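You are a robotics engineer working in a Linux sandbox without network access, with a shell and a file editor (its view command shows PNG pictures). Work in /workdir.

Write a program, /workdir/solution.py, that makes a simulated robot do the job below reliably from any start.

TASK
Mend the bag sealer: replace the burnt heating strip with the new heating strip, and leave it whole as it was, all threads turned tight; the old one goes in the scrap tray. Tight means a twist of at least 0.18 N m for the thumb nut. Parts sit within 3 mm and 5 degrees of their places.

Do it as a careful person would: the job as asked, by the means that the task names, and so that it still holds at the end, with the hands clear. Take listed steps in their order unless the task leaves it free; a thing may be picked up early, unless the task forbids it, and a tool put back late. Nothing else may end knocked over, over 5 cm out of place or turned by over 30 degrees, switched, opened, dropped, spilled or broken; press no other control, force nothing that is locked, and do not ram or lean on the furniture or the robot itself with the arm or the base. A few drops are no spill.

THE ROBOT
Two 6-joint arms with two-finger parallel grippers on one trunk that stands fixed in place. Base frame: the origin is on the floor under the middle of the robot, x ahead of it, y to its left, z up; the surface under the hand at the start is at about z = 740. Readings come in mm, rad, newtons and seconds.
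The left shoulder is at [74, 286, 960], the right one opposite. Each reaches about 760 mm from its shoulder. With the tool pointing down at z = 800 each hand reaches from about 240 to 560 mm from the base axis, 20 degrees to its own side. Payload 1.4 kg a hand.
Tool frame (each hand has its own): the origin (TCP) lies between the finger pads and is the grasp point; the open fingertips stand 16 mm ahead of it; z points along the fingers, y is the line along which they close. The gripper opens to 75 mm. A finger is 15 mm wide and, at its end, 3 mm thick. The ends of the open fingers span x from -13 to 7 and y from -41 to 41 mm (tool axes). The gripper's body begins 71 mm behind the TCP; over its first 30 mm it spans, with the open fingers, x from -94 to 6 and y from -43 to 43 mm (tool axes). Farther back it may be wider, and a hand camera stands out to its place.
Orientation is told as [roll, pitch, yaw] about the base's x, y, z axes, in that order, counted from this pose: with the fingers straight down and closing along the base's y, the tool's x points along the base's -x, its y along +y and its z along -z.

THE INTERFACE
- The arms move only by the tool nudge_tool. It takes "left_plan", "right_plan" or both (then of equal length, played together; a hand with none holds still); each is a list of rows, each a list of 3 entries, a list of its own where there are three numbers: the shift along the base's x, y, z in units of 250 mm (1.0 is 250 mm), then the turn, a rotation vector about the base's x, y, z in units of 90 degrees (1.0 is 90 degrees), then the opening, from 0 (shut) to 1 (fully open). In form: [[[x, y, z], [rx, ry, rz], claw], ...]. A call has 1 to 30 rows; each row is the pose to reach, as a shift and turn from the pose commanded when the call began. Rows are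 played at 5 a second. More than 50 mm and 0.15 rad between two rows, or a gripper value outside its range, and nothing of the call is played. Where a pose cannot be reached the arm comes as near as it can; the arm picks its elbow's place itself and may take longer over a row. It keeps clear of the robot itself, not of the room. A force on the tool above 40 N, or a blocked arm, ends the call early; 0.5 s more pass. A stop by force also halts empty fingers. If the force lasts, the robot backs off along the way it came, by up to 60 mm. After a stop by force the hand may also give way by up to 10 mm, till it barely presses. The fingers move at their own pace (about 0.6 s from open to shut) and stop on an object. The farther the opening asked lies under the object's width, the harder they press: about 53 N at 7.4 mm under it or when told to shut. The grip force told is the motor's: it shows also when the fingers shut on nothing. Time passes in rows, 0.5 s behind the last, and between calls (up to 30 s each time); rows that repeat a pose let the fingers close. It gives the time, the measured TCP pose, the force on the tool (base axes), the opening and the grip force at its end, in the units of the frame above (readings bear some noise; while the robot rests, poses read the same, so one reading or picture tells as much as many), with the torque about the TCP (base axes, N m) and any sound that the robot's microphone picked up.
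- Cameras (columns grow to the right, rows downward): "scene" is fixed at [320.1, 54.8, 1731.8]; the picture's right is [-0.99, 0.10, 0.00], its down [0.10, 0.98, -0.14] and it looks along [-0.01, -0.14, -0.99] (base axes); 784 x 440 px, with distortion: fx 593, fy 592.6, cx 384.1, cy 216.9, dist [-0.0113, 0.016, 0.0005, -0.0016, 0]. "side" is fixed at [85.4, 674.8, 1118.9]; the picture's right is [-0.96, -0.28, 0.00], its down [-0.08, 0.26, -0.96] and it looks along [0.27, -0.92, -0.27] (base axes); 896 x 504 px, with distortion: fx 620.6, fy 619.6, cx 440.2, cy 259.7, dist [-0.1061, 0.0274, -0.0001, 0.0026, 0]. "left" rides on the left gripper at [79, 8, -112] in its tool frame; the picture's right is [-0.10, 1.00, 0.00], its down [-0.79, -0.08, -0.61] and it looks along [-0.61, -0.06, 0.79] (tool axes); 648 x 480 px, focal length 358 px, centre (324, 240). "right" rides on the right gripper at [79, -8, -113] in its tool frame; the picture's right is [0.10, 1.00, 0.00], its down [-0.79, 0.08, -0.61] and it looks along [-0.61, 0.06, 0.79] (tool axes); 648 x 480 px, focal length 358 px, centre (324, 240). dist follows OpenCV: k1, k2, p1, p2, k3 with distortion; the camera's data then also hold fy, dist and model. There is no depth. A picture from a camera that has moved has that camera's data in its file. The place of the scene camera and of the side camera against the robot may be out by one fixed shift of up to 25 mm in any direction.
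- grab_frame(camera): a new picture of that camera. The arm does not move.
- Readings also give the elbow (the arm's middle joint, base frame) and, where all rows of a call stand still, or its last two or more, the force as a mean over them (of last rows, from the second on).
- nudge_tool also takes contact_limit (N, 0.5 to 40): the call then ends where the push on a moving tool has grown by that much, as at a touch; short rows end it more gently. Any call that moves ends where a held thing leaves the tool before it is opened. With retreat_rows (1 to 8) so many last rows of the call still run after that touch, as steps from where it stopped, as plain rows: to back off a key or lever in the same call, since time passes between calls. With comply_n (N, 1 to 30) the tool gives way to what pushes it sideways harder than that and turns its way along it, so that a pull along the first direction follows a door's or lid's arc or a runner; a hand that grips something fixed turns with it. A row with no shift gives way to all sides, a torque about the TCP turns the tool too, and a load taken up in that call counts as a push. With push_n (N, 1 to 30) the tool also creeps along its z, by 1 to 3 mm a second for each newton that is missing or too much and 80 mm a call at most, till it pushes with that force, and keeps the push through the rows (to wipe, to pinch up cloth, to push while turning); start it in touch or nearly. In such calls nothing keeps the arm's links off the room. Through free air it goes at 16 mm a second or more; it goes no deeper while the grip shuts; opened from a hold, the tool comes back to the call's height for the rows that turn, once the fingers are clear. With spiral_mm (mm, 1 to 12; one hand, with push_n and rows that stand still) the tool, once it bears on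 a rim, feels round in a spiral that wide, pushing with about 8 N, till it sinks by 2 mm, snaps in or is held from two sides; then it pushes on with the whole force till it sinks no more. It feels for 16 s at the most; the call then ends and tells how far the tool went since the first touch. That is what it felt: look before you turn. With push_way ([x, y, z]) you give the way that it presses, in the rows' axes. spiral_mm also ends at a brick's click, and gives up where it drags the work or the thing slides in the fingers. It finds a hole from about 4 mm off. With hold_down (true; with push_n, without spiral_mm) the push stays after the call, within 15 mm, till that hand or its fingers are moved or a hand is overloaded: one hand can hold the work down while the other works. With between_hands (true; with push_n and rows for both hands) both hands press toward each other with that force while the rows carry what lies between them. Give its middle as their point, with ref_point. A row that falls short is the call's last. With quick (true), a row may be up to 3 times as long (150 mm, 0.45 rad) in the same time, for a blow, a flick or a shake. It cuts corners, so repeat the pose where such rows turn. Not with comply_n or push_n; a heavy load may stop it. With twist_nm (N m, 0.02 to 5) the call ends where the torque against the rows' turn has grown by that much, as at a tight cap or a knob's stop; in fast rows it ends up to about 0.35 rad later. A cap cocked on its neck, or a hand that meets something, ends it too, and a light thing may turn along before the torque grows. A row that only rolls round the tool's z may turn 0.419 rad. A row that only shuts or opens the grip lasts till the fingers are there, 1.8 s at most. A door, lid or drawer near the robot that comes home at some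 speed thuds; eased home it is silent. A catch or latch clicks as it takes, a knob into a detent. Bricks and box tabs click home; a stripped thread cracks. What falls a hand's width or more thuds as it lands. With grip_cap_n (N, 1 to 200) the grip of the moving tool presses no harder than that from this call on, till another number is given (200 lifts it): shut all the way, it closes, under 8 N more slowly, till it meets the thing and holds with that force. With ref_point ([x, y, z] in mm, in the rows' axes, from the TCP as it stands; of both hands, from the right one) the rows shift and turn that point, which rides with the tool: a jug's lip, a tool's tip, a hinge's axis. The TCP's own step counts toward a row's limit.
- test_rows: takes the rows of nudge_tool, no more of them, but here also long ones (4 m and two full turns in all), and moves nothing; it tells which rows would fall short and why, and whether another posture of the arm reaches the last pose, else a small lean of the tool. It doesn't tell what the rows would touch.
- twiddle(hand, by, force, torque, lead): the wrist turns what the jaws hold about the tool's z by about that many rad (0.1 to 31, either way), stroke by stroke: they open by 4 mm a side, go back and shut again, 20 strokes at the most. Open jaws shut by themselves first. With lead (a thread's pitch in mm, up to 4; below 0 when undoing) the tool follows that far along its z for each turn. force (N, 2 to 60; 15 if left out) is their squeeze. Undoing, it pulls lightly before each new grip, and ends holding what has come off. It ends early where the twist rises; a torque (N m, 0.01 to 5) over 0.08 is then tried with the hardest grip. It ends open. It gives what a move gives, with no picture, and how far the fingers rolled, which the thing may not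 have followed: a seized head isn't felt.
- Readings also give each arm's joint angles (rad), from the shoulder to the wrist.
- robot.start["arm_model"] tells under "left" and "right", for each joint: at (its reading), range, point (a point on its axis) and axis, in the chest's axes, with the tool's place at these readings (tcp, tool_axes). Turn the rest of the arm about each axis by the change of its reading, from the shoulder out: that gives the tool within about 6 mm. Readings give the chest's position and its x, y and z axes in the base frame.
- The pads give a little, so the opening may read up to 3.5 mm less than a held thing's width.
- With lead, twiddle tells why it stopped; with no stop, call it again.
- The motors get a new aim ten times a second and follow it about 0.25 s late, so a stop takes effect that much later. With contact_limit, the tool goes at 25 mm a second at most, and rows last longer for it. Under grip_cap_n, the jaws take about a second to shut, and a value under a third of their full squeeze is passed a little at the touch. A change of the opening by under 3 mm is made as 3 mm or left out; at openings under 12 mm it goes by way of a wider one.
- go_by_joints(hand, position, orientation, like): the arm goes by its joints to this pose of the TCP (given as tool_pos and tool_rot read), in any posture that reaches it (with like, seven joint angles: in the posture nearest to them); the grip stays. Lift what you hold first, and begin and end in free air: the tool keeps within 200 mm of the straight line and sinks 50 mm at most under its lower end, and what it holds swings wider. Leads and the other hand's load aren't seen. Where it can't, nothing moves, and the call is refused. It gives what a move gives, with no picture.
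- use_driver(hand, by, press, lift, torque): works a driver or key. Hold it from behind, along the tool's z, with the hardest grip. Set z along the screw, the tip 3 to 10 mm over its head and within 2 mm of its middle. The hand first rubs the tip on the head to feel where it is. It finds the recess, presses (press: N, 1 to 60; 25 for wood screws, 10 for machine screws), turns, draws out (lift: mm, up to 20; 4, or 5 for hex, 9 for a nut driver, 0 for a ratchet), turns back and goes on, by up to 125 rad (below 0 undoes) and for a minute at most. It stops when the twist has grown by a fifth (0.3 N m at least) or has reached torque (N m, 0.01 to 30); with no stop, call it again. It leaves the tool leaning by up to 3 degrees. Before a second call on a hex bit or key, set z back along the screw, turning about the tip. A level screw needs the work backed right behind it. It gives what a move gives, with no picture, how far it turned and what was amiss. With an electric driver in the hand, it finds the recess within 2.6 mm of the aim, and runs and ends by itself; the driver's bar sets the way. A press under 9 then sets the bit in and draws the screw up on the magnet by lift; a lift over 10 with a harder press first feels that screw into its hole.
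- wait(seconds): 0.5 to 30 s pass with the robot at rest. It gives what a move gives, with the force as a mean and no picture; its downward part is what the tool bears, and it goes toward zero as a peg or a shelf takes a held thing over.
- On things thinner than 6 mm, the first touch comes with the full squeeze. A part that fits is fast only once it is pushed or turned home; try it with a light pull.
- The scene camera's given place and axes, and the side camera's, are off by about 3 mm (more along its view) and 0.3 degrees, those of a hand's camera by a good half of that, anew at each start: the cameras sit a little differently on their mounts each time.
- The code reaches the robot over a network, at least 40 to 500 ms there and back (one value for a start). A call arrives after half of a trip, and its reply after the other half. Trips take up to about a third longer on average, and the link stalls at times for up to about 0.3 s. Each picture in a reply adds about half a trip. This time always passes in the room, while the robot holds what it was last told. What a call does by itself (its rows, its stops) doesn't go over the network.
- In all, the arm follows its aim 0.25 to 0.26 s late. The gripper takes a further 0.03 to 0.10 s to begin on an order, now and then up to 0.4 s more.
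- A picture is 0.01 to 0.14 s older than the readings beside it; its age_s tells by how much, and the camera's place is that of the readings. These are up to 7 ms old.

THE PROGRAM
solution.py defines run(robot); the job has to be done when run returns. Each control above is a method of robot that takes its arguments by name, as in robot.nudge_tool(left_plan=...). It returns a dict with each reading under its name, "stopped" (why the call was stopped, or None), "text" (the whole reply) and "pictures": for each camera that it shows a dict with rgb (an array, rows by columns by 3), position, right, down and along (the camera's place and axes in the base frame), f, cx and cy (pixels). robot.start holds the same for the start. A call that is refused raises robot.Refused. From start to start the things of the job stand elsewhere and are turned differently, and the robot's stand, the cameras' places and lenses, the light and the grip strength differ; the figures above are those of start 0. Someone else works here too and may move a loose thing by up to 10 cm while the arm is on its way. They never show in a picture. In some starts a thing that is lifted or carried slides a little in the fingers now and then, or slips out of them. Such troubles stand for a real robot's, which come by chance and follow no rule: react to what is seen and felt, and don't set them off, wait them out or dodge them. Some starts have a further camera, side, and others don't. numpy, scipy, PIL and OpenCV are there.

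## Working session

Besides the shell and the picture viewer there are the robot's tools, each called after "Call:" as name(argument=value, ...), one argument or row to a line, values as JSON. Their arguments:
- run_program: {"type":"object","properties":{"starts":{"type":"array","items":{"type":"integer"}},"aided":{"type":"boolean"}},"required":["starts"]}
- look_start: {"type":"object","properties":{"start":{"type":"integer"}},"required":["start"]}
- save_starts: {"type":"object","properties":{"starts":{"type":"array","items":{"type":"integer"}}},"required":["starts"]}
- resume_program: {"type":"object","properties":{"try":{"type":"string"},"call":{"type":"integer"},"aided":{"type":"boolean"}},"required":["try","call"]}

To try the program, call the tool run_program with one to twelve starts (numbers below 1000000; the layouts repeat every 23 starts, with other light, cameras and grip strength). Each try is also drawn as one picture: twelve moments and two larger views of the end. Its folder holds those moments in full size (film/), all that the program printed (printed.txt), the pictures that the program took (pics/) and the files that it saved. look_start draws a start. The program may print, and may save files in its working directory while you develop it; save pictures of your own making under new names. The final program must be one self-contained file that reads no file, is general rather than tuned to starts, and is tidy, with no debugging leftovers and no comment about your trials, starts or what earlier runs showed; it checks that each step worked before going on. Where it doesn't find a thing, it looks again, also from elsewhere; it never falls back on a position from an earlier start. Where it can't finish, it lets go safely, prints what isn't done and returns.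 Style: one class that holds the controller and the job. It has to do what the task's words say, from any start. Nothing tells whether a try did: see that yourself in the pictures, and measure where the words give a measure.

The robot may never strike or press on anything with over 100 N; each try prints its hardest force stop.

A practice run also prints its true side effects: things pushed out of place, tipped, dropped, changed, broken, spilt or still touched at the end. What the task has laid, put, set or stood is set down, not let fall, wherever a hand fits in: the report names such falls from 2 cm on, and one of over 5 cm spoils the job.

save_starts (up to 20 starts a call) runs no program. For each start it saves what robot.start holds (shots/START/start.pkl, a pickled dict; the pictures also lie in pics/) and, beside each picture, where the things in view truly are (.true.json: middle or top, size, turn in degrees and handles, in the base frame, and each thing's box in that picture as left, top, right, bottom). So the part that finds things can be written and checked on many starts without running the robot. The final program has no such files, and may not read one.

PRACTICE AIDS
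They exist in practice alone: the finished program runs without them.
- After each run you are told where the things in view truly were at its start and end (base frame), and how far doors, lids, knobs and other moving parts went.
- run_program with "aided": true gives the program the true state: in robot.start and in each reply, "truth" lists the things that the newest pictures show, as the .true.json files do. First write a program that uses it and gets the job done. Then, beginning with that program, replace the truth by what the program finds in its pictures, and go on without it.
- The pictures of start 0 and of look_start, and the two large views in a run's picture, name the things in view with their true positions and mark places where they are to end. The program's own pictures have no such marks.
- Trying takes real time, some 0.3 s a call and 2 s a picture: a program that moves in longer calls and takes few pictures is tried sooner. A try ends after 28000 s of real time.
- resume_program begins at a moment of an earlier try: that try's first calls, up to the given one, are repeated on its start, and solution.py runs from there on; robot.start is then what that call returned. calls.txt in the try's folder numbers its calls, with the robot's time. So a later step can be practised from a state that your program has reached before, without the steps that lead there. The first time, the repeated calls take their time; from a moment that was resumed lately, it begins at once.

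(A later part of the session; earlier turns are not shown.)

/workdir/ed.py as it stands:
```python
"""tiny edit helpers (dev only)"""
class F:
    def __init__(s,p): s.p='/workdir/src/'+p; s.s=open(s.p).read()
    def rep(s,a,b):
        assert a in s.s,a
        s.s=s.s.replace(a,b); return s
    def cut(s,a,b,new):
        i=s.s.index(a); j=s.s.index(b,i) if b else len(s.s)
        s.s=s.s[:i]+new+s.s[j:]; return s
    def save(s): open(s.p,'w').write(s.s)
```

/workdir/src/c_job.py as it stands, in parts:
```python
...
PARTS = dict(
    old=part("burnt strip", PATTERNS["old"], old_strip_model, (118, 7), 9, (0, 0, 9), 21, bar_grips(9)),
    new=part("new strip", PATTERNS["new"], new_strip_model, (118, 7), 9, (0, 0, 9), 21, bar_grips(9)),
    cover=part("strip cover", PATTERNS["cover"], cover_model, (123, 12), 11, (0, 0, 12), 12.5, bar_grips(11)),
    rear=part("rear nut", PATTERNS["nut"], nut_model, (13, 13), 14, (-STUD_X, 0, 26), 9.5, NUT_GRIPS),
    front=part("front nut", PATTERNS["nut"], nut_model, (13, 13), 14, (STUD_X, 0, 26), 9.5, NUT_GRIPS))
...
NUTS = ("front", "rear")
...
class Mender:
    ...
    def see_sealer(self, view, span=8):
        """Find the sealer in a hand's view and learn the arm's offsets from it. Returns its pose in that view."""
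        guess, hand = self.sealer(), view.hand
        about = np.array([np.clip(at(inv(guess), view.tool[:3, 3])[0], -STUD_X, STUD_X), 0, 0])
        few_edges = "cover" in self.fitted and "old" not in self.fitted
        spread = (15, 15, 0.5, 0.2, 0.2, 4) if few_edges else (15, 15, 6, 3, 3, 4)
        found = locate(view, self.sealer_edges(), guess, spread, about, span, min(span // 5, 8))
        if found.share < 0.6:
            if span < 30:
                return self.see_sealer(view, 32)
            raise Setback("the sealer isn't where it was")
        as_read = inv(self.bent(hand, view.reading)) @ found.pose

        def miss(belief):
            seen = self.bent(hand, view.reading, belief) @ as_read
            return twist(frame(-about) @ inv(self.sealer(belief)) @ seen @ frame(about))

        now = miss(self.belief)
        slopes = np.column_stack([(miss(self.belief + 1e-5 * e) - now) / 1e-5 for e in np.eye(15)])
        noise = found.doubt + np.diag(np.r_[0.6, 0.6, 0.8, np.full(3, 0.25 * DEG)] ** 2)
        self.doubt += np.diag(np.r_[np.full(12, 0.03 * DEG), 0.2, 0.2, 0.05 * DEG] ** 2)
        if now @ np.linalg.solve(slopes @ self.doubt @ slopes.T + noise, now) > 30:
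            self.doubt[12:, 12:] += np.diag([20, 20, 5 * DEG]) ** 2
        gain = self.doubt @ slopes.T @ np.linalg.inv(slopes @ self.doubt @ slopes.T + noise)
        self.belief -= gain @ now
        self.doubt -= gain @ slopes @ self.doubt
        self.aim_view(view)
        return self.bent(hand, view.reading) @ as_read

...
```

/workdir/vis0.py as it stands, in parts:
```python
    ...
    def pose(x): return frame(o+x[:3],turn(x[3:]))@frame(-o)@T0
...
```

```bash
cd /workdir; sed -n 100,145p src/c_job.py; sed -n 396,420p src/c_job.py; sed -n 490,650p src/c_job.py
```

```text
TRAYS = ("spares", "scrap")
TRAY_WALLS = ([((-160, y - 2, -4), (160, y + 2, 12)) for y in (-53, 53)]
              + [((x - 2, -55, -4), (x + 2, 55, 12)) for x in (-158, 158)])
SCRAP_SPOTS = ((0, 0, 0), (0, 20, 0), (0, -20, 0), (0, 0, 10), (0, 0, -10),    # x, y and degrees in the tray
               (20, 20, 0), (20, -20, 0), (-20, 20, 0), (-20, -20, 0))


class Setback(Exception):
    """A step went wrong and can be tried again."""


TROUBLES = Setback, ValueError, cv2.error    # the last two come of a picture that gives nothing to work on


class Mender:
    """The controller and the job."""

    def __init__(self, robot):
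        self.robot, self.state = robot, robot.start
        self.opening = dict(left=75.0, right=75.0)
        self.sent = {hand: self.reading(hand) for hand in SIDE}    # the reading that the last command stands for
        self.camera = {hand: inv(self.reading(hand)) @ make_view(robot.start["pictures"][hand]).pose for hand in SIDE}
        self.mount = {hand: np.zeros(3) for hand in SIDE}    # how far each hand's camera sits from its given place
        self.correction = np.eye(4)                          # from the scene camera's given place to its true one
        self.anchor = None                                   # the sealer's pose when that was last worked out
        # Each arm's joint offsets, then the sealer's x, y and yaw, with their covariance.
        self.belief = np.zeros(15)
        self.doubt = np.diag(np.r_[np.tile([1.2, 1.5, 1.8, 2.5, 1.5, 3.0], 2) * DEG, 0, 0, 0] ** 2)
        self.waiting = {hand: arm_balls(hand, HOMES[hand][0], 75) for hand in SIDE}    # each arm when it is at home
        self.parts = dict(PARTS)                             # each part in its present attitude
        self.lying = {}                                      # poses of the trays and of the loose parts
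        self.fitted = {"old": 0.0, "cover": 0.0, "rear": 0.0, "front": 0.0}    # each one's height over its seat
        self.tight = set()                                   # the nuts that have been put back and tightened
        self.held = None
        self.stray = None                                    # a part that has slipped and lies where it fell
        self.buried = False                                  # whether the burnt strip may lie under the loose cover
        self.last = {}                                       # where each loose part was last seen or held
        self.searched = []                                   # where a close look didn't find the fallen part
        self.reserved = {}                                   # spots kept free for bars that are still on the sealer
        self.edge = None                                     # the x at which the table begins
        self.overviews = []
        self.surveyed = False
        self.tries = 0                                       # how often the present step has gone wrong

    # ------------------------------------------------------------ where the hands and the things are

    def match_part(self, view, name, guess, span):
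        """Fit a part that lies near the guess, by the end that is under the hand.

        A fallen one may lie aslant. The bare outline of a toppled one tells little of its
        distance, so it is kept at the height and slope of the guess.
        """
        thing = self.parts[name]
        about = (min(0, 28 - thing.half[0]), 0, 0)
        slack = (8, 10, 5) if name == self.stray else (2.5, 0.6, 0.6)
        found = locate_part(view, thing, guess, (15, 15, *slack, 5), about, span, span // 4)
        if thing is not PARTS[name]:
            pose, eye = guess @ flat((0, 0, 0), yaw_of(found.pose) - yaw_of(guess)), view.pose[:3, 3]
            ray, offset = at(found.pose, about) - eye, at(pose, about) - eye
            found.pose = frame(ray * offset[2] / ray[2] - offset) @ pose
        return found

    def see_part(self, view, name, guess):
        for span in (8, 30):
            found = self.match_part(view, name, guess, span)
            if found.share > 0.6:
                return found.pose
        raise Setback(f"the {self.parts[name].title} isn't where it was")

    def see_held(self, view):
        """Measure how the part sits in the fingers, and hide it from what else is sought in the view.
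    def floor_at(self, point):
        """The height of what a loose part lies on there."""
        trays = [self.lying[name] for name in TRAYS if name in self.lying]
        return TABLE + 4 * any(np.all(abs(at(inv(tray), point)[:2]) < (160, 55)) for tray in trays)

    def rest(self, name, pose):
        """How a loose part comes to lie at about that pose, on whatever is under it."""
        thing = self.parts[name]
        xs = np.linspace(-1, 1, 61) * (1 if thing.round else thing.half[0])
        points = at(pose, np.outer(xs, (1, 0, 0)))
        tops = np.full(len(xs), self.floor_at(pose[:3, 3]))
        for block, low, high in self.blocks([name]):
            local = at(inv(block), points)[:, :2]
            under = np.all((local > low[:2]) & (local < high[:2]), axis=1) & (block[2, 2] > 0.99)
            tops[under] = np.maximum(tops[under], block[2, 3] + high[2])
        slope = 0 if thing.round else min(np.linspace(-0.6, 0.6, 121), key=lambda slope: (tops - slope * xs).max())
        foot = *pose[:2, 3], (tops - slope * xs).max()
        return sloped(foot, yaw_of(pose), np.arctan(slope)) @ frame(thing.depth * UP)

    def trust(self, name, found):
        """How much a match of a part in its present attitude counts, from 0 to 1.

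        A toppled one is a bare outline: the rail's edges look like that of a bar, a stud and many a
        shadow like that of a nut.
        """
        thing, pose = self.parts[name], inv(self.sealer()) @ found.pose
        share = found.share * min(1, 2.5 * found.visible)
        if thing is PARTS[name]:
            return share
        if name in NUTS:
            return (share - 0.15 * (not thing.round)) * (np.hypot(abs(pose[0, 3]) - STUD_X, pose[1, 3]) > 12)
        return share / 2 if RAIL + pose[2, 3] - thing.depth > 12 and abs(pose[1, 0]) < 3 * DEG else share

    def spot_part(self, view, name):
        """What may be a loose part in a view of the table; of like ones, that nearest to where it was scores best.

        One that has fallen may also lean on the sealer or lie on it, and needn't be upright.
        """
        fallen, attitude = name == self.stray, self.parts[name]
        others = [at(self.place_of(other), thing.hull) for other, thing in self.parts.items()
                  if other in self.lying or other in self.fitted and thing.round] + self.searched * fallen
        body = [at(pose, box(*zip(low, high))) for pose, low, high in self.sealer_blocks()]
        matches = []
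        for thing, height in product(ATTITUDES[name], (2, RAIL / 2, RAIL + 5)) if fallen else [(attitude, 2)]:
            self.parts[name] = thing
            hidden = shade(view, others + body[0 if height == 2 else 2:], 0)
            open_view = SimpleNamespace(**{**vars(view), "blind": view.blind | hidden})
            for place in search(open_view, thing.pattern, TABLE + height + thing.depth, *WORK_AREA,
                                [0] if thing.round else np.arange(0, 180, max(2, 200 // thing.half[0])) * DEG):
                guess = self.rest(name, place)
                if abs(guess[2, 3] - place[2, 3]) < 25:
                    found = locate_part(open_view, thing, guess, (5, 5, 0.5, 0.1, 0.1, 2), (0, 0, 0), 6, 2)
                    share = self.trust(name, found)
                    distance = np.linalg.norm((found.pose - self.last.get(name, found.pose))[:2, 3])
                    if share > (0.6 if thing.round else 0.35):
                        matches.append(SimpleNamespace(
                            thing=thing, pose=found.pose, sure=share > 0.55 and distance < 140,
                            score=share + 0.3 * (thing is PARTS[name]) - 0.12 * np.log(10 + distance)))
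        self.parts[name] = attitude
        return matches

    def find_part(self, name):
        """Find a loose part. A weak match, or one far from where it lay, counts only once all views are tried."""
        if name in self.lying:
            self.last[name] = self.lying.pop(name)
        matches = []
        for view in chain(self.overviews, self.other_views(True)):
            matches += self.spot_part(view, name)
            if any(match.sure for match in matches):
                break
        if not matches:
            self.searched = []
            raise Setback(f"the {self.parts[name].title} isn't to be seen")
        best = max(matches, key=lambda match: (match.sure, match.score))
        self.parts[name], self.lying[name] = best.thing, aligned(best.pose, self.last.get(name, best.pose))

    def find_tray(self, name):
        self.lying[name] = self.seek(f"{name} tray", lambda view: self.spot_tray(view, name))

    def find_edge(self):
        """The table reaches from under the trays toward the robot, up to a step in brightness that runs along y."""
        nearest = min(at(self.lying[name], box((-160, 160), (-55, 55), (0,)))[:, 0].min() for name in TRAYS)
        view = self.overviews[0]
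        places, _, seen = top_view(view, TABLE, (nearest - 70, 0), (70, 350), 5)
        light = np.ma.array(sample(view.rgb, project(view, places)).mean(-1), mask=~seen)
        steps = np.ma.median(abs(light[3:] - light[:-3]) / light[3:], axis=1).filled(1)
        self.edge = places[1:-2, 0, 0][steps > 0.12].max(initial=160)

    def seek(self, title, spot, moving=True):
        """A thing's pose, from the first view in which that function spots it."""
        for view in chain(self.overviews, self.other_views(moving)):
            pose = spot(view)
            if pose is not None:
                return pose
        raise Setback(f"the {title} isn't to be seen")

    def look_over(self):
        """With both hands out of the way, take each camera's view of the table. Returns the sealer's pose there."""
        self.go_home()
        self.overviews = [self.look_down()] + [self.look(hand) for hand in SIDE]
        return self.seek("sealer", self.spot_sealer, False)

    def follow_sealer(self, seen):
        """Take over the sealer's pose as seen from above, if it differs from the one last worked out."""
        ends = box((-STUD_X, STUD_X), (0,), (0,))
        if self.anchor is None or abs(at(seen, ends) - at(self.anchor, ends))[:, :2].max() > 6:
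            self.anchor, self.belief[12:] = None, (*seen[:2, 3], yaw_of(seen))
            self.doubt[12:, 12:] += np.diag([25, 25, DEG]) ** 2

    def glance(self):
        """Take over the sealer's pose from the scene camera, if the arms don't hide it."""
        seen = self.spot_sealer(self.look_down(), 0.5)
        if seen is not None:
            self.follow_sealer(seen)

    def find_sealer(self):
        """Find the sealer, and by it the scene camera's place.

        At first, and after it has moved, close looks at both its ends tell how the arms are off.
        """
        seen = self.look_over()
        self.follow_sealer(seen)
        if self.anchor is None:
            for end in NUTS:
                self.see_sealer(self.look_at(end, 70, 15 * (self.tries % 3), 30 + 10 * (self.tries % 4)), 60)
                self.see_sealer(self.look_at(end, 45, 35 - 10 * (self.tries % 4)), 32)
            seen = self.look_over()
        self.anchor = self.sealer()
        change = self.anchor @ inv(level(seen, (0, 0, 0)))
        self.correction, self.overviews[0].pose = change @ self.correction, change @ self.overviews[0].pose

    def find_things(self):
        """Find the sealer, the trays and the loose parts anew."""
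        self.find_sealer()
        for name in TRAYS:
            self.find_tray(name)
        if self.edge is None:
            self.find_edge()
        for name in sorted(PARTS.keys() - self.fitted.keys(), key=lambda name: (name == self.stray, name)):
            if not (name == "old" and self.buried):
                self.find_part(name)
        if self.stray in NUTS:    # it may have fallen back onto its stud
            seat = self.sealer() @ self.parts[self.stray].seat
            if np.linalg.norm((self.lying[self.stray] - seat)[:3, 3]) < 9:
                del self.lying[self.stray]
                self.fitted[self.stray], self.stray = THREAD, None

    def survey(self):
        """Find the things, and learn how the cameras and the arms are off."""
        for hand in SIDE:
            self.go(hand, HOMES[hand][-1], 75)
        self.glance()
        self.go_home()
        for hand in SIDE:
            self.find_mount(hand)
        self.find_things()
        self.surveyed = True

    # ------------------------------------------------------------ planning

    def hover(self, name, pose):
```

```bash
cd /workdir; sed -n 1046,1122p src/c_job.py; cat src/d_run.py
```

```text
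    def way_to_roll(self, name, facing):
        """A way to take a toppled nut and, at a free spot, a leaning pose from which it falls onto its next face."""
        thing, blocks, here = self.parts[name], self.blocks([name])[1:], self.lying[name]
        spots = list(self.free_spots(name, here))
        spots = spots[::len(spots) // 90 + 1]
        if gap(np.array([(*here[:3, 3], thing.half[1])]), self.barred_to(name)) > 25:
            spots.insert(0, here)
        for take in self.takes(name, thing.grips):
            lean = np.arcsin(take.grip[0, 2])
            angle = -75 * DEG * np.sign(lean) if thing.round else 55 * DEG * np.sign(facing @ take.pose[:3, 0])
            if not -36 < (lean + angle) / DEG < 46:
                continue
            height = thing.half[0] * np.sin(abs(angle)) + thing.depth / 2 * (np.cos(angle) - 2)
            for spot, yaw in product(spots, yaw_of(take.pose) + np.array([0, 40, -40, 80, -80, 130, -130, 180]) * DEG):
                pose = sloped(spot[:3, 3] + height * UP, yaw, angle) @ frame(thing.depth / 2 * UP)
                if (self.room(take.hand, pose @ take.grip, thing.opening, blocks) > 18
                        and self.can_carry(name, take, pose)):
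                    return SimpleNamespace(take=take, pose=pose, spot=spot)
        return None

    def way_to_pass(self, name):
        """A way to take a toppled bar, and the poses in which the hands hold it together from two of its sides."""
        thing, blocks = self.parts[name], self.blocks([name], True)
        roll = (90 if thing.depth == PARTS[name].depth else 45) * DEG
        for take, z, x, yaw, lean in product(self.takes(name, thing.grips[:5]),
                                             (900, 950, 1000), (350, 300, 400), (0, 15, -15), (15, 0, 30)):
            sides = {hand: flat((x, 0, z), yaw * DEG) @ frame(axes=turn([-roll * SIDE[hand], 0, 0])) for hand in SIDE}
            pose = sides[OTHER[take.hand]] @ frame(PARTS[name].depth / 2 * UP)
            tools = {take.hand: sides[take.hand] @ frame(thing.depth / 2 * UP) @ take.grip,
                     OTHER[take.hand]: pose @ hand_pose((60, 0, -PARTS[name].depth - 2), 0, lean)}
            left, right = (arm_balls(hand, tools[hand], 50) for hand in SIDE)
            if ((np.linalg.norm(left[:, None, :3] - right[:, :3], axis=-1) - left[:, 3:] - right[:, 3]).min() > 20
                    and all(min(linkage(hand, tool)[2], self.room(hand, tool, 50, blocks)) > 20
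                            for hand in SIDE for tool in (tools[hand], tools[hand] @ BACK))):
                return SimpleNamespace(take=take, pose=pose, tools=tools)
        return None

    def pass_over(self, way):
        """Give the held bar to the other hand, which takes it by the face that may be its top."""
        name, giver, taker = self.held.name, self.held.hand, OTHER[self.held.hand]
        self.travel(giver, way.tools[giver])
        self.settle(giver, way.tools[giver], 3)
        self.travel(taker, way.tools[taker] @ BACK, 50, alone=False)
        self.settle(taker, way.tools[taker], 3)
        taken = self.shut_on(PARTS[name], taker)
        if taken:
            self.parts[name] = PARTS[name]
            self.hold(name, taker, way.pose)
            self.stray = name
        free = giver if taken else taker
        self.set_fingers(free, 50)
        self.go(free, way.tools[free] @ BACK, step=12.0)
        if not taken:
            raise Setback(f"the {taker} hand missed the {PARTS[name].title}")

    def recover(self):
        """Move the fallen part to a free spot, and turn it over on the way if it has toppled."""
        name = self.stray
        self.drag_out(name)
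        facing = self.examine(name)
        way = not self.is_fit(name) and (self.way_to_roll(name, facing) if name in NUTS else self.way_to_pass(name))
        if not way:
            level_holds = [SimpleNamespace(hand=hand, grip=self.parts[name].grips[0]) for hand in SIDE]
            return self.park(name, self.ways_to_goal(name) if self.is_fit(name) else level_holds)
        self.grasp(name, way.take.hand, self.approach(name, way.take))
        self.lift()
        if name in NUTS:
            self.put(way.pose)
            self.lying[name] = way.spot
        else:
            self.pass_over(way)
            self.set_aside()

    # ------------------------------------------------------------ nuts

    def swing(self, plan, point, yaw, opening, pace=0.22, **options):

    # ------------------------------------------------------------ the whole job

    def is_ready(self):
        """Whether a hand that can fit the new strip can take it where it lies."""
        return self.way_to_take("new", self.ways_to_goal("new")) is not None

    def lay_ready(self):
        self.park("new", self.ways_to_goal("new"))
        if not self.is_ready():
            raise Setback("no hand can bring the new strip to its place")

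    def scrap(self):
        """Lay the burnt strip in the scrap tray, which is found again if it has moved meanwhile."""
        ends = [self.fetch("old", self.ways_to_goal("old"))]
        hand, grip = ends[0].hand, ends[0].grip
        for _ in range(3):
            self.travel(hand, raised(ends[0].pose @ inv(self.held.pose), HOVER))
            if not self.tray_moved("scrap"):
                return self.put(ends[0].pose)
            self.follow_sealer(self.look_over())
            self.find_tray("scrap")
            ends = [end for end in self.ways_to_goal("old") if end.hand == hand and end.grip is grip]
            if not ends:
                break
        raise Setback("the scrap tray has moved")

    def is_scrapped(self):
        if "old" not in self.lying:
            return False
        corners = at(inv(self.lying["scrap"]) @ self.lying["old"], PARTS["old"].hull)
        return np.all(abs(corners[:, :2]) < (162, 57))

    def steps_left(self):
        """What is still to do, in order, as (description, action)."""
        steps = [] if self.surveyed else [("find the things", self.survey)]
        if self.stray:
            steps.append((f"pick up the {PARTS[self.stray].title}", self.recover))
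        if self.buried:
            steps.append(("look for the burnt strip under the cover", self.uncover))
        if "old" in self.fitted:
            if "new" in self.lying and not self.is_ready():
                steps.append(("lay the new strip ready", self.lay_ready))
            steps += [(f"take the {name} nut off", partial(self.unscrew, name)) for name in NUTS if name in self.fitted]
            if "cover" in self.fitted:
                steps.append(("take the cover off", lambda: self.park("cover", self.ways_to_goal("cover"))))
        if not self.is_scrapped():
            steps.append(("lay the burnt strip in the scrap tray", self.scrap))
        steps += [(f"fit the {PARTS[name].title}", partial(self.install, name))
                  for name in ("new", "cover") if name not in self.fitted or "old" in self.fitted]
        return steps + [(f"screw the {name} nut on", partial(self.screw_on, name))
                        for name in NUTS if name not in self.tight]

    def clear_hands(self):
        """Raise the hands out of the work; one that holds no loose part opens first."""
        for hand in SIDE:
            if at(self.tool(hand), TIP)[2] > TABLE + RAIL + 60:
                continue
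            if self.held_by(hand):
                self.rise(hand, HOVER, 4.0)
            else:
                self.set_fingers(hand, max(self.opening[hand], min(self.state[f"{hand}_grip_width"] + 10, 40)))
                self.rise(hand, HOVER, 10.0)

    def set_aside(self):
        """Put the held part down on a free spot."""
        held = self.held
        take = SimpleNamespace(hand=held.hand, grip=inv(held.pose), pose=self.tool(held.hand) @ held.pose)
        self.put(self.way_to_park(held.name, [take])[1])

    def regroup(self):
        """After a setback, free the hands and find the things anew."""
        self.clear_hands()
        self.glance()
        if self.held:
            self.follow_sealer(self.look_over())
            self.set_aside()
        if self.surveyed:
            lost = PARTS.keys() - self.fitted.keys() - self.lying.keys() - {"old"}
            if lost and self.tries > 1:    # it may have toppled
                self.stray = self.stray or min(lost)
            self.find_things()
            if self.tries > 1:
                self.overviews += self.other_views(True)

    def run(self):
        """Work through the steps; after a setback regroup, and go on from the state that is found."""
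        trouble = None
        for _ in range(50):
            try:
                if trouble:
                    self.regroup()
                if self.steps_left():
                    self.steps_left()[0][1]()
                trouble, self.tries = None, 0
                if not self.steps_left():
                    self.find_things()
                    if not self.steps_left():
                        print("The sealer is mended.")
                        return
            except TROUBLES as setback:
                trouble, self.tries = setback, self.tries + 1
                print(f"Setback: {setback}.")
                if self.tries > 10:
                    break
        self.give_up()

    def give_up(self):
        for action in (self.clear_hands, lambda: self.held and self.set_aside(), self.go_home):
            with suppress(*TROUBLES):
                action()
        print("Not done: " + "; ".join(description for description, _ in self.steps_left()) + ".")


def run(robot):
    Mender(robot).run()
```

```bash
cd /workdir; cat runs/091_start70133/printed.txt | tail -30; grep -n "examine\|match_part" runs/091_start70133/log.txt | tail -60 | cut -c1-200
```

```text
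topple front 2 at 550
toppling failed the front nut slipped out of the fingers
Setback: TOPPLED at 626.
topple rear 1 at 732
toppling failed the rear nut isn't where it was
Setback: TOPPLED at 737.
Setback: the rear nut isn't where it seemed to be.
Setback: the rear nut isn't where it seemed to be.
Setback: the rear nut isn't where it seemed to be.
Setback: the rear nut isn't where it seemed to be.
Setback: the rear nut isn't where it seemed to be.
Setback: the rear nut isn't where it seemed to be.
Setback: the rear nut isn't where it seemed to be.
Setback: the rear nut isn't where it seemed to be.
Setback: the rear nut isn't where it seemed to be.
Setback: the rear nut isn't where it seemed to be.
Not done: pick up the rear nut; screw the front nut on; screw the rear nut on.
cpu 465
402: 589.2 #259 > examine front
715: 697.6 #300 > examine front
806: 744.8 #329 > examine rear
815: 753.7 #331 !! SETBACK examine the rear nut isn't where it seemed to be
1099: 850.5 #383 > examine rear
1100: 850.5 #383 !! SETBACK examine the rear nut isn't where it seemed to be
1387: 943.8 #433 > examine rear
1388: 943.8 #433 !! SETBACK examine the rear nut isn't where it seemed to be
1683:1037.6 #483 > examine rear
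1693:1043.4 #486 !! SETBACK examine the rear nut isn't where it seemed to be
2282:1221.1 #574 > examine rear
2293:1233.8 #578 !! SETBACK examine the rear nut isn't where it seemed to be
2593:1337.6 #631 > examine rear
2603:1342.1 #634 !! SETBACK examine the rear nut isn't where it seemed to be
2882:1435.1 #684 > examine rear
2901:1446.8 #690 !! SETBACK examine the rear nut isn't where it seemed to be
3209:1569.4 #755 > examine rear
3210:1569.4 #755 !! SETBACK examine the rear nut isn't where it seemed to be
4321:1916.4 #921 > examine rear
4322:1916.4 #921 !! SETBACK examine the rear nut isn't where it seemed to be
4610:2011.6 #971 > examine rear
4621:2021.5 #975 !! SETBACK examine the rear nut isn't where it seemed to be
```

```bash
cd /workdir; cat src/z_dev.py | head -160
```

```text
# ================= DEV ONLY =================
import pickle as _pk, time as _tm, functools as _ft, os as _os, traceback as _tb
_log = open('log.txt', 'w'); _n = [0]; _M = [None]
np.set_printoptions(suppress=True, linewidth=200)
def L(*a):
    m = _M[0]
    print('%6.1f #%d' % (m.state['time'] if m else 0, _n[0]), *[np.round(x, 2) if isinstance(x, (np.ndarray, float, np.floating)) else x for x in a], file=_log, flush=True)
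def pp(T): return '%s %s' % (T[:3, 3].round(1), (Rotation.from_matrix(T[:3, :3]).as_euler('xyz') / DEG).round(1))
def tw(T): return (twist(T) / (1, 1, 1, DEG, DEG, DEG)).round(2)
class _Rb:
    def __init__(s, r): s._r = r; s.start = r.start; s.Refused = r.Refused; s.truth = s.truth0 = None
    def __getattr__(s, k):
        f = getattr(s._r, k)
        def g(**kw):
            _n[0] += 1; o = f(**kw)
            if o.get('truth'): s.truth = o['truth']
            if o.get('truth') and kw.get('camera') == 'scene': s.truth0 = o['truth']
            if 'time' in o and k != 'grab_frame':
                h = 'left' if 'left_plan' in kw or kw.get('hand') == 'left' else 'right'
                ex = [l[:200] for l in o['text'].split('\n') if not l.startswith(('left_', 'right_', 'chest', 'time', 'left joints', 'right joints'))]
                rows = kw.get(h + '_plan', [[[0] * 3, [0] * 3, 0]])
                print('%6.1f #%d   %s %s n%d d%s r%s %s -> %s F%s M%s w%.1f %.0fN %s' % (o['time'], _n[0], k[:5], h[0], len(rows), (np.array(rows[-1][0]) * 250).round(1), (np.array(rows[-1][1]) * 90).round(1),
                      {a: b for a, b in kw.items() if 'plan' not in a} or '', o[h + '_tool_pos'], o[h + '_force'], o[h + '_moment'], o[h + '_grip_width'], o[h + '_finger_force'], ex or ''), file=_log, flush=True)
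            return o
        return g
_locate = locate; _k = [0]
def locate(view, model, guess, spread, about=(0, 0, 0), span=0, swing=0):
    f = _locate(view, model, guess, spread, about, span, swing); _k[0] += 1
    e = lay_out(view, model, f.pose); o, sh = find_edges(view, e, 2); f.pixels = e.pixels; f.shown = e.free & ~covered(view.blind, e.pixels[None])[0]; f.good = (sh > 4) & (abs(o) < 0.9)
    f.change = twist(frame(np.negative(about)) @ inv(guess) @ f.pose @ frame(about))
    L('  locate', _k[0], model.__qualname__.split('.')[0], 'span', span, 'share', f.share, 'vis', f.visible, 'chg', f.change / (1, 1, 1, DEG, DEG, DEG), 'sd', np.sqrt(np.diag(f.doubt)) / (1, 1, 1, DEG, DEG, DEG))
    im = np.clip(view.rgb[..., ::-1] * 1.1, 0, 255).astype('u1'); im[view.blind > 0, 2] = np.maximum(im[view.blind > 0, 2], 70)
    for p, g, s in zip(f.pixels, f.good, f.shown):
        if s: cv2.circle(im, (int(p[0] * 16), int(p[1] * 16)), 8, (0, 255, 0) if g else (0, 0, 255), -1, cv2.LINE_AA, 4)
    cv2.imwrite('fit%03d.jpg' % _k[0], im)
    return f
def _wrap(name):
    f = getattr(Mender, name)
    @_ft.wraps(f)
    def g(self, *a, **kw):
        if not name.startswith('see'): L('>', name, *[x for x in a if isinstance(x, str)])
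        t = _tm.process_time()
        try: r = f(self, *a, **kw)
        except Setback as e:
            if not hasattr(e, 'seen'): L('!! SETBACK', name, e); e.seen = 1
            raise
        if name == 'see_sealer' and 0: L('   belief', self.belief[:12] / DEG, self.belief[12:] / (1, 1, DEG), 'resid', tw(inv(self.sealer()) @ r))
        if name == 'examine': L('   EXAMINED', a[0], self.parts[a[0]].half, self.parts[a[0]].depth, 'upright' * (self.parts[a[0]] is PARTS[a[0]]), pp(self.lying[a[0]]))
        if name == 'way_to_roll': L('   roll', r and (r.take.hand, pp(r.take.pose @ r.take.grip), pp(r.pose)), 'cpu', _tm.process_time() - t)
        if name == 'way_to_pass': L('   pass', r and (r.take.hand, pp(r.take.pose @ r.take.grip), pp(r.pose), [pp(x) for x in r.tools.values()]), 'cpu', _tm.process_time() - t)
        if name == 'way_to_hook' and r: L('   DRAG', r.hand, pp(self.lying[a[0]]), pp(r.tool), r.far)
        if name == 'see_held': L('   held', pp(self.held.pose))
        if name == 'plan_turning': L('   plan', r.hand, 'lean', np.arccos(-r.grip[2, 2]) / DEG, r.low / DEG, r.high / DEG)
        if name == 'way_to_park': L('   spot', r[0].hand, pp(r[1]), 'cpu', _tm.process_time() - t)
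        if name == 'find_things': L('   edge', self.edge, 'shift', tw(self.correction), 'mount', self.mount['left'], self.mount['right'], {k: pp(v) for k, v in self.lying.items()})
        if name == 'find_things' and self.stray: L('   STRAY', self.stray, self.parts[self.stray].half, pp(self.lying[self.stray]), 'truth', [(t.get('name'), t.get('centre'), t.get('yaw'), t.get('tilt')) for t in (self.robot.truth0 or []) if any(w in t.get('name', '') for w in ('strip', 'nut'))])
        if name in _CK:
            self._t = self.state['time']; self._att = {k: [a is v for a in ATTITUDES[k]].index(True) for k, v in self.parts.items()}; _pk.dump({k: v for k, v in vars(self).items() if k not in ('robot', 'state', 'parts')}, open('ck%d.pkl' % _n[0], 'wb')); L('CHECKPOINT', name, _n[0])
        return r
    setattr(Mender, name, g)
_CK = ('survey', 'unscrew', 'put', 'install', 'screw_on', 'lift', 'start_nut', 'regroup', 'recover')
for _x in _CK + ('drag_out', 'way_to_hook', 'see_sealer', 'see_held', 'plan_turning', 'way_to_park', 'approach', 'park', 'fetch', 'regroup', 'tighten', 'onto_stud', 'check_seat', 'find_things', 'set_aside', 'examine', 'way_to_roll', 'way_to_pass', 'pass_over'):
    if hasattr(Mender, _x): _wrap(_x)
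import sys as _sys
_held_off = Mender.held_off
def _held_off2(self, goal):
    r = _held_off(self, goal); fr = _sys._getframe(1)
    src = _SRC[fr.f_lineno - 1] if _SRC else ''
    tag = 'above' if 'aside @ goal' in src else 'peck' if 'catch - 1' in src else 'down' if 'off = ' in src else 'astray' if 'astray' in src else fr.f_code.co_name
    L('   ' + tag, fr.f_locals.get('attempt', ''), r[0], r[1] / DEG); return r
Mender.held_off = _held_off2
try: _SRC = open(_held_off.__code__.co_filename).read().split('\n')
except Exception: _SRC = None
_is_seated = Mender.is_seated
def _is_seated2(self, seat, pose):
    holes = box((-STUD_X, STUD_X), (0,), (0,)); L('   seated', *(at(inv(seat) @ pose, holes) - holes)); return _is_seated(self, seat, pose)
Mender.is_seated = _is_seated2
_DROP = dict(p=0.0, left=None, seen=None, n=0, most=3, rng=None, rows=(3, 36), only=None)
_play = Mender.play
def _play2(self, hand, poses, openings=None, touching=False, **options):
    D = _DROP
    if D['p'] and self.held and self.held.hand == hand and not touching:
        if D['rng'] is None: D['rng'] = np.random.default_rng(int(abs(np.sum(self.robot.start['left_tool_pos']) * 10 + np.sum(self.robot.start['right_force']) * 1000)) + D.get('seed', 0))
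        if D['seen'] is not self.held:
            D['seen'] = self.held
            ok = D['n'] < D['most'] and not D.get('just') and D['rng'].random() < D['p'] and (not D['only'] or self.held.name in D['only'])
            D['left'] = int(D['rng'].integers(*D['rows'])) if ok else None; D['just'] = False
        if D['left'] is not None:
            if D['left'] < len(poses) - 1:
                k = D['left']; D['left'] = None; D['n'] += 1; D['just'] = True
                w = self.state[hand + '_grip_width']; poses = poses[:k + 2]
                L('DROP', self.held.name, 'row', k, pp(poses[k] @ self.held.pose))
                _play(self, hand, poses, [0] * k + [w + 7] * (len(poses) - k), touching, **options)
                self.go(hand, raised(self.aim(hand), 0), touching=True)
                self.last[self.held.name] = self.tool(hand) @ self.held.pose; self.stray, self.held = self.held.name, None; self.lying.pop(self.stray, None)
                raise Setback('DROPPED the ' + self.stray)
            D['left'] = max(0, D['left'] - len(poses))
    return _play(self, hand, poses, openings, touching, **options)
Mender.play = _play2
_RESUME = None; _TODO = None
def run(robot):
    r = _Rb(robot)
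    if _RESUME:
        import glob
        def dist(f):
            d = _pk.load(open(f, 'rb'))
            return sum(np.linalg.norm(d['sent'][h][:3, 3] - robot.start[h + '_tool_pos']) for h in SIDE) + (abs(d['_t'] - robot.start['time']) * 10 if '_t' in d else 0)
        f = min([f for pat in _RESUME for f in glob.glob('/workdir/runs/' + pat + '.pkl')], key=dist); print('resume', f[14:], round(dist(f), 1))
        m = Mender.__new__(Mender); m.__dict__.update(_pk.load(open(f, 'rb'))); m.robot, m.state = r, robot.start; [m.__dict__.setdefault(k, v) for k, v in dict(edge=None, last={}, buried=False, searched=[], correction=frame(m.__dict__.get('shift', (0, 0, 0))), anchor=m.sealer()).items()]; m.parts = {k: ATTITUDES[k][m.__dict__.get('_att', {}).get(k, 0)] for k in PARTS}; _n[0] = int(f.split('ck')[-1][:-4])
    else: m = Mender(r)
    _M[0] = m
    try: (_TODO or Mender.run)(m)
    except Exception as e:
        _tb.print_exc(file=_log); _log.flush(); print('EXC', repr(e)[:300])
    print('cpu %.0f' % _tm.process_time())
def _after_slip(m, name=None, most=9):
    m.sent = {h: m.reading(h) for h in SIDE}
    name = name or m.stray or (m.held and m.held.name) or next(n for n in NUTS if n in m.fitted)
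    if m.held: m.last[name] = m.tool(m.held.hand) @ m.held.pose
    m.held = None; m.stray = name; m.lying.pop(name, None); m.fitted.pop(name, None); m.tries = 1; trouble = True
    for _ in range(most):
        try:
            if trouble: m.regroup()
            if not m.stray: break
            m.recover(); trouble, m.tries = None, 0
            if not m.stray: break
        except Setback as e:
            trouble = e; m.tries += 1; print('Setback', e)
            if m.tries > 2: break
    print('stray' if m.stray else 'recovered', name)

def _topple(m, name, att):
    """turn an upright loose part over on purpose"""
    m.sent = {h: m.reading(h) for h in SIDE}
    orig = PARTS[name]; PARTS[name] = ATTITUDES[name][att]; m.parts[name] = orig; m.stray = name
    way = m.way_to_pass(name)
    m.grasp(name, way.take.hand, m.approach(name, way.take)); m.lift(); m.pass_over(way); m.set_aside()
    PARTS[name] = orig; m.last[name] = m.lying[name]; m.go_home()

def _topple_nut(m, name, att):
    m.sent = {h: m.reading(h) for h in SIDE}; m.stray = name
    for k in range(att):
        if k: facing = -m.examine(name)
        else: facing = None; m.parts[name] = ATTITUDES[name][2]
        way = m.way_to_roll(name, facing)
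        m.grasp(name, way.take.hand, m.approach(name, way.take)); m.lift(); m.put(way.pose); m.lying[name] = way.spot
    m.last[name] = m.lying[name]; m.go_home()
def _series(m, cases):
    for name, att in cases:
        L('=== CASE', name, att)
        try: (_topple_nut if name in NUTS else _topple)(m, name, att)
        except Setback as e: print('toppling failed', e)
        L('=== TOPPLED'); t = m.state['time']; _after_slip(m, name, 6); print(name, att, 'took', round(m.state['time'] - t))
        if m.stray: break
```

```bash
cd /workdir; for n in 806 1683 2282 2593 2882 4610; do sed -n "$n,$((n+22))p" runs/091_start70133/log.txt | grep -v "nudge\|wait" | cut -c1-130 | sed -n '1,/SETBACK/p'; done; grep STRAY runs/091_start70133/log.txt | cut -c1-140
```

```text
 744.8 #329 > examine rear
 753.7 #331   locate 382 nut_model span 30 share 0.43 vis 1.0 chg [-2.43  2.21  3.46  0.52 -1.02 -0.  ] sd [0.48 0.17 1.52 1.04 1.
 753.7 #331   locate 383 contour_model span 30 share 0.3 vis 1.0 chg [-0.68  1.34  4.4  -3.01  8.97  7.17] sd [0.69 0.86 1.39 3.93
 753.7 #331   locate 384 contour_model span 30 share 0.42 vis 1.0 chg [ -2.68  -4.21 -11.79   0.55   0.59   8.06] sd [0.57 0.75 1.
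 753.7 #331   locate 385 contour_model span 30 share 0.24 vis 1.0 chg [ 7.63 -8.71 -1.44 -2.46 -0.61  1.3 ] sd [0.65 1.19 2.41 4.1
 753.7 #331   locate 386 contour_model span 30 share 0.37 vis 1.0 chg [-1.86  3.92 10.28 -0.97 -4.03  9.69] sd [0.43 0.64 1.38 2.7
 753.7 #331   locate 387 contour_model span 30 share 0.29 vis 1.0 chg [ 6.52  1.45  3.31 -5.35  0.28 -0.21] sd [1.15 0.98 1.64 4.4
 753.7 #331   locate 388 contour_model span 30 share 0.56 vis 1.0 chg [-0.74  2.65 -0.66 -1.49  3.43  0.  ] sd [0.91 0.37 2.29 1.4
 753.7 #331 !! SETBACK examine the rear nut isn't where it seemed to be
1037.6 #483 > examine rear
1043.4 #486   locate 1148 nut_model span 30 share 0.11 vis 0.67 chg [-22.01  18.37  -6.97  -7.34   1.76  -0.  ] sd [2.81 0.95 6.11
1043.4 #486   locate 1149 contour_model span 30 share 0.45 vis 0.59 chg [-13.94   8.48   0.46   3.27  -1.11  36.38] sd [1.62 2.46 
1043.4 #486   locate 1150 contour_model span 30 share 0.45 vis 0.59 chg [-6.18  4.66  0.08  0.33 -2.01  0.35] sd [0.34 2.43 7.9  9
1043.4 #486   locate 1151 contour_model span 30 share 0.45 vis 0.59 chg [ 10.98  26.13   2.03  -0.25  -2.44 -35.59] sd [2.63 3.41 
1043.4 #486   locate 1152 contour_model span 30 share 0.45 vis 0.46 chg [24.19 19.72  1.14  2.76 -0.29 18.21] sd [1.97 2.2  6.56 9
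1043.4 #486   locate 1153 contour_model span 30 share 0.43 vis 0.46 chg [ 32.57   2.24   4.16  -0.76  -0.9  -17.06] sd [1.41 2.26 
1043.4 #486   locate 1154 contour_model span 30 share 0.16 vis 0.4 chg [-26.21  16.23  -2.35   1.23   0.59  -0.  ] sd [3.93 1.77 7
1043.4 #486 !! SETBACK examine the rear nut isn't where it seemed to be
1221.1 #574 > examine rear
1233.8 #578   locate 1681 nut_model span 30 share 0.06 vis 0.83 chg [-18.2   -4.97  -6.91  -0.78   0.15  -0.  ] sd [8.17 1.14 6.3 
1233.8 #578   locate 1682 contour_model span 30 share 0.07 vis 1.0 chg [-0.41 -8.36 -0.06 -0.9  -0.04 -1.73] sd [9.77 2.72 5.63 9.
1233.8 #578   locate 1683 contour_model span 30 share 0.02 vis 1.0 chg [-5.71 -3.81 -1.29  0.01  0.14  2.07] sd [ 8.31  6.14  5.91
1233.8 #578   locate 1684 contour_model span 30 share 0.05 vis 1.0 chg [-7.5   9.36 -5.11  0.41 -0.11 -5.65] sd [ 2.83  7.91  5.  
1233.8 #578   locate 1685 contour_model span 30 share 0.06 vis 1.0 chg [-10.03   5.32  -0.37   0.01   0.07  11.57] sd [ 3.1   7.28
1233.8 #578   locate 1686 contour_model span 30 share 0.06 vis 1.0 chg [-4.6   8.99 -0.91  0.06 -0.    5.15] sd [7.24 6.29 6.21 7.
1233.8 #578   locate 1687 contour_model span 30 share 0.08 vis 0.88 chg [-16.81   1.86  -4.18  -1.64   0.3    0.  ] sd [6.03 1.06 
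1233.8 #578 !! SETBACK examine the rear nut isn't where it seemed to be
1337.6 #631 > examine rear
1342.1 #634   locate 1950 nut_model span 30 share 0.3 vis 1.0 chg [-14.   -24.68  -0.89  -0.46   1.18   0.  ] sd [1.08 0.91 1.93 1
1342.1 #634   locate 1951 contour_model span 30 share 0.59 vis 1.0 chg [ 14.62 -19.91   1.84  -3.35   0.93  -0.85] sd [0.99 0.59 0
1342.1 #634   locate 1952 contour_model span 30 share 0.26 vis 1.0 chg [-30.26  -2.47  -2.47  -2.73  -0.7   -6.17] sd [0.44 1.21 1
1342.1 #634   locate 1953 contour_model span 30 share 0.34 vis 1.0 chg [-20.42  16.06  -1.17  -4.57  -5.12  -1.43] sd [0.5  1.19 1
1342.1 #634   locate 1954 contour_model span 30 share 0.46 vis 1.0 chg [ -9.08  27.26  -1.43  -4.39   5.81 -16.42] sd [1.56 0.91 2
1342.1 #634   locate 1955 contour_model span 30 share 0.38 vis 1.0 chg [12.28 27.74  1.98  7.88  2.98  4.47] sd [1.08 0.85 1.38 3.
1342.1 #634   locate 1956 contour_model span 30 share 0.33 vis 1.0 chg [ 20.96 -23.5    0.59  -3.29  -0.79  -0.  ] sd [1.01 0.62 1
1342.1 #634 !! SETBACK examine the rear nut isn't where it seemed to be
1435.1 #684 > examine rear
1444.9 #688   locate 2201 nut_model span 30 share 0.47 vis 1.0 chg [ 3.31  9.02  4.57 -1.56 -1.39  0.  ] sd [2.2  0.12 3.14 2.67 3
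1444.9 #688   locate 2202 contour_model span 30 share 0.67 vis 1.0 chg [ 6.96 11.99 -6.44  2.3  -1.66  1.32] sd [0.1  1.75 1.14 7.
1444.9 #688   locate 2203 contour_model span 30 share 0.24 vis 1.0 chg [ 8.23  6.05 -2.68  0.03  2.   -9.17] sd [0.47 1.51 5.51 5.
1444.9 #688   locate 2204 contour_model span 30 share 0.36 vis 1.0 chg [ 7.28  0.87 -2.51 -0.72 -0.02 19.64] sd [0.67 1.91 2.97 8.
1444.9 #688   locate 2205 contour_model span 30 share 0.35 vis 1.0 chg [  6.41  -3.62  -2.57  -0.63   0.27 -16.47] sd [0.62 1.83 2
1444.9 #688   locate 2206 contour_model span 30 share 0.2 vis 1.0 chg [  2.   -13.47   0.15  -1.86  -0.37  25.56] sd [1.09 2.09 6.
1444.9 #688   locate 2207 contour_model span 30 share 0.25 vis 1.0 chg [ 8.91 11.81 -4.04 -2.36 -0.56  0.  ] sd [1.91 0.28 2.23 1.
1446.8 #690   locate 2208 nut_model span 30 share 0.41 vis 1.0 chg [ 7.76 -2.25  3.98 -3.79 -1.44  0.  ] sd [2.46 0.29 3.45 2.2  3
1446.8 #690   locate 2209 contour_model span 30 share 0.33 vis 1.0 chg [10.32  0.57 -0.68  0.48 -0.24  0.8 ] sd [1.58 1.4  2.33 5.
1446.8 #690   locate 2210 contour_model span 30 share 0.18 vis 1.0 chg [ 4.32 -0.81 -2.61 -1.85  0.02  2.26] sd [1.07 1.28 1.5  5.
1446.8 #690   locate 2211 contour_model span 30 share 0.38 vis 1.0 chg [-2.82 -2.36 -0.42 -2.03  1.36 16.79] sd [0.66 2.94 3.05 7.
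1446.8 #690   locate 2212 contour_model span 30 share 0.38 vis 1.0 chg [ -3.61  -0.18  -0.2   -1.21   2.02 -19.12] sd [1.89 3.54 4
1446.8 #690   locate 2213 contour_model span 30 share 0.21 vis 1.0 chg [ -1.43  -0.68  -1.47 -10.25   2.55  22.83] sd [2.17 1.51 3
1446.8 #690   locate 2214 contour_model span 30 share 0.33 vis 1.0 chg [15.75  0.69 -3.07 -9.5   0.62  0.  ] sd [1.82 0.4  2.34 1.
1446.8 #690 !! SETBACK examine the rear nut isn't where it seemed to be
2011.6 #971 > examine rear
2021.5 #975   locate 3723 nut_model span 30 share 0.39 vis 1.0 chg [-18.87  16.45  -1.99   0.33  -0.95   0.  ] sd [2.78 0.15 3.32 
2021.5 #975   locate 3724 contour_model span 30 share 0.29 vis 1.0 chg [-23.11  11.86   1.7    0.42  -0.64   5.  ] sd [1.17 0.98 1
2021.5 #975   locate 3725 contour_model span 30 share 0.14 vis 1.0 chg [-11.74  20.07  -4.62   7.27  -0.7    4.34] sd [1.24 1.05 1
2021.5 #975   locate 3726 contour_model span 30 share 0.38 vis 1.0 chg [14.01 17.31 -4.08  1.25 -0.02 21.89] sd [1.31 2.96 3.52 9.
2021.5 #975   locate 3727 contour_model span 30 share 0.38 vis 1.0 chg [ 21.25   6.64  -3.43  -0.67  -2.39 -12.26] sd [1.06 4.36 5
2021.5 #975   locate 3728 contour_model span 30 share 0.15 vis 1.0 chg [27.6   7.49 -6.17 -2.57 -3.13 -6.61] sd [3.43 2.23 4.29 4.
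2021.5 #975   locate 3729 contour_model span 30 share 0.25 vis 1.0 chg [-13.88  12.89  -3.54   2.27   1.83  -0.  ] sd [1.64 0.25 1
2021.5 #975 !! SETBACK examine the rear nut isn't where it seemed to be
 697.6 #300    STRAY front (13, 13) [374.2 -76.6 754.1] [  -0.    0. -180.] truth []
 744.8 #329    STRAY rear (13, 13) [ 314.5 -151.2  758. ] [  -0.    0. -180.] truth []
 815.9 #360    STRAY rear (13, 13) [445.7  -5.8 754.1] [   0.    0. -180.] truth []
 909.1 #410    STRAY rear (7.0, 13) [181.6  30.2 766. ] [  0.   0. 175.] truth []
1002.9 #460    STRAY rear (7.0, 13) [ 227.5 -243.5  766. ] [ -0.    0.  142.9] truth []
1109.7 #515    STRAY rear (7.0, 13) [ 169.  -291.2  766.1] [-0.   0.  88.2] truth []
1221.1 #574    STRAY rear (7.0, 13) [ 315.5 -430.4  766. ] [ -0.    0.  117.5] truth []
1302.9 #608    STRAY rear (7.0, 13) [ 421.4 -184.6  853.6] [-30.9  -2.   74.7] truth []
1400.6 #661    STRAY rear (7.0, 13) [341.  144.3 770. ] [-0.   0.  88.1] truth []
1534.8 #732    STRAY rear (7.0, 13) [176.1 -88.8 766. ] [ 0.  -0.  -0.5] truth []
1628.1 #782    STRAY rear (7.0, 13) [ 175.  -134.4  766. ] [ 0.  -0.  -0.8] truth []
1746.0 #844    STRAY rear (7.0, 13) [ 174.1 -157.2  766. ] [-0.  -0.  -0.3] truth []
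1830.1 #882    STRAY rear (7.0, 13) [ 174.3 -164.2  766. ] [-0. -0. -1.] truth []
1916.4 #921    STRAY rear (7.0, 13) [ 172.8 -220.1  766. ] [-0.  -0.  -0.5] truth []
1977.2 #948    STRAY rear (7.0, 13) [550.2 123.6 779. ] [-0.  -0.  84.8] truth []
```

```bash
cd /workdir; cat > e_6.py <<'EOF'
from ed import F
F('c_job.py').rep('''            if found.share < 0.6:
                break
            self.lying[name], eye''', '''            if found.share < (0.45 if np.linalg.norm((found.pose - stand.pose)[:2, 3]) < 8 else 0.6):
                break
            self.lying[name], eye''').rep('''        A toppled one is a bare outline: the rail's edges look like that of a bar, a stud and many a
        shadow like that of a nut.
''', '''        A toppled one is a bare outline: the rail's edges look like that of a bar, a stud and many a
        shadow or thing below the table's edge like that of a nut.
''').rep('''        if thing is PARTS[name]:
            return share
        if name in NUTS:
            return (share''', '''        if thing is PARTS[name]:
            return share
        if found.pose[0, 3] < self.edge:
            return 0
        if name in NUTS:
            return (share''').save()
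EOF
python3 e_6.py; sed -n '/    def holds/,/    def bare_table/p' src/c_job.py; cat res.sh; grep -n "no free way" src/c_job.py; sed -n '/    def aloft/,/    def home/p' src/c_job.py
```

```text
    def holds(self, name, poses, grips, margin=1.5):
        """Each (hand, grip, pose) by which a part can be held at one of the poses; after setbacks, in another order."""
        first = self.tries // 2 % len(grips)
        for grip in grips[first:] + grips[:first]:
            for hand in ("right", "left") if self.tries < 4 else ("left", "right"):
                ways = (self.way_to_hold(hand, name, pose, grip, margin) for pose in poses)
                way = next((way for way in ways if way is not None), None)
                if way is not None:
                    yield SimpleNamespace(hand=hand, grip=grip, pose=way)

    def bare_table(self):
#!/bin/bash
# res.sh "'015_start4/ck149', ..." 'python body using m'   -> builds solution.py for resume_program
cd /workdir
{ echo "_RESUME = [$1]"; echo "def _TODO(m):"; echo "$2" | sed 's/^/    /'; } > /tmp/extra.py
./build.sh /tmp/extra.py
311:            raise Setback(f"no free way for the {hand} hand")
    def aloft(self, hand, pose):
        """The pose lifted over the sealer, clear of the robot's stand, and drawn in as far as the arm needs."""
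        height = max(0, TABLE + RAIL + 70 - at(pose, TIP)[2])
        pose = frame((0.2 * height * (pose[0, 3] < 205), 0, height)) @ pose
        inward = np.array([60, 300 * SIDE[hand], pose[2, 3]]) - pose[:3, 3]
        ways = [frame(inward * k / np.linalg.norm(inward)) @ pose for k in range(0, 120, 10)]
        return next((way for way in ways if linkage(hand, self.as_read(hand, way))[2] > 0), pose)

    def route(self, hand, start, goal, opening, held):
        """The shortest way through free air that has room, else the roomiest one, as poses; or None."""
        blocks = self.blocks([held.name] if held else [], True)
        room = partial(self.room, hand, opening=opening, blocks=blocks, held=held)

        def wanted(pose):
            """The hand strays by a centimetre on its way, but hardly when it goes straight up or down."""
            return min(22, *(there + 0.6 * np.linalg.norm(step_to(end, pose) * (1, 1, 0, 60, 60, 60))
                             for end, there in ends))

        side, ends = SIDE[hand], [(end, room(end) - 2) for end in (start, goal)]
        least, up, over = min(0, ends[0][1]), self.aloft(hand, start), self.aloft(hand, goal)
        inward = flat((60, 300 * side, 0), -0.4 * side) @ frame((-60, -300 * side, 0))
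        hubs = [hand_pose((x, y, 930), yaw)
                for x, y in ((310, 150 * side), (300, 300 * side), (330, 0), self.belief[12:14])
                for yaw in (-0.5 * side, yaw_of(goal) + np.pi, yaw_of(start) + np.pi)]
        hubs += [inward @ up, inward @ over]
        best = (-np.inf, None)
        for stops in [[goal], [up, goal], [over, goal], [up, over, goal]] + [[up, hub, over, goal] for hub in hubs]:
            rooms = np.array([(room(pose), wanted(pose)) for leg in zip([start] + stops, stops)
                              for pose in between(*leg, 15)])
            spare = (rooms[:, 0] - rooms[:, 1]).min()
            if rooms[:, 0].min() > least and spare > best[0] + 1:
                best = spare, stops
            if best[0] >= 0:
                break
        stops = best[1]
        if best[0] < -8 and ends[1][1] > least - 2:
            targets = random_poses(hand, 200, self.tries)
            stops = detour(start, goal, lambda pose: room(pose) > max(least, wanted(pose) - 8), targets) or stops
        return stops and [pose for leg in zip([start] + stops, stops) for pose in between(*leg) + [leg[1]]]

    def travel(self, hand, goal, opening=None, alone=True):
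        """Take a hand to a pose through free air; alone, once the other one is out of the way."""
        if alone:
            self.go_home([OTHER[hand]])
        if opening and opening < self.opening[hand] - 10:
            self.set_fingers(hand, opening)
        held = self.held_by(hand)
        width = 2 * self.parts[held.name].half[1] if held else opening or self.opening[hand]
        poses = self.route(hand, self.aim(hand), goal, width, held)
        if not poses:
            raise Setback(f"no free way for the {hand} hand")
        if self.play(hand, poses, opening) or np.linalg.norm(self.off(hand, goal)) > 20:
            raise Setback(f"the {hand} arm was stopped on its way")

    def home(self, hand):
```

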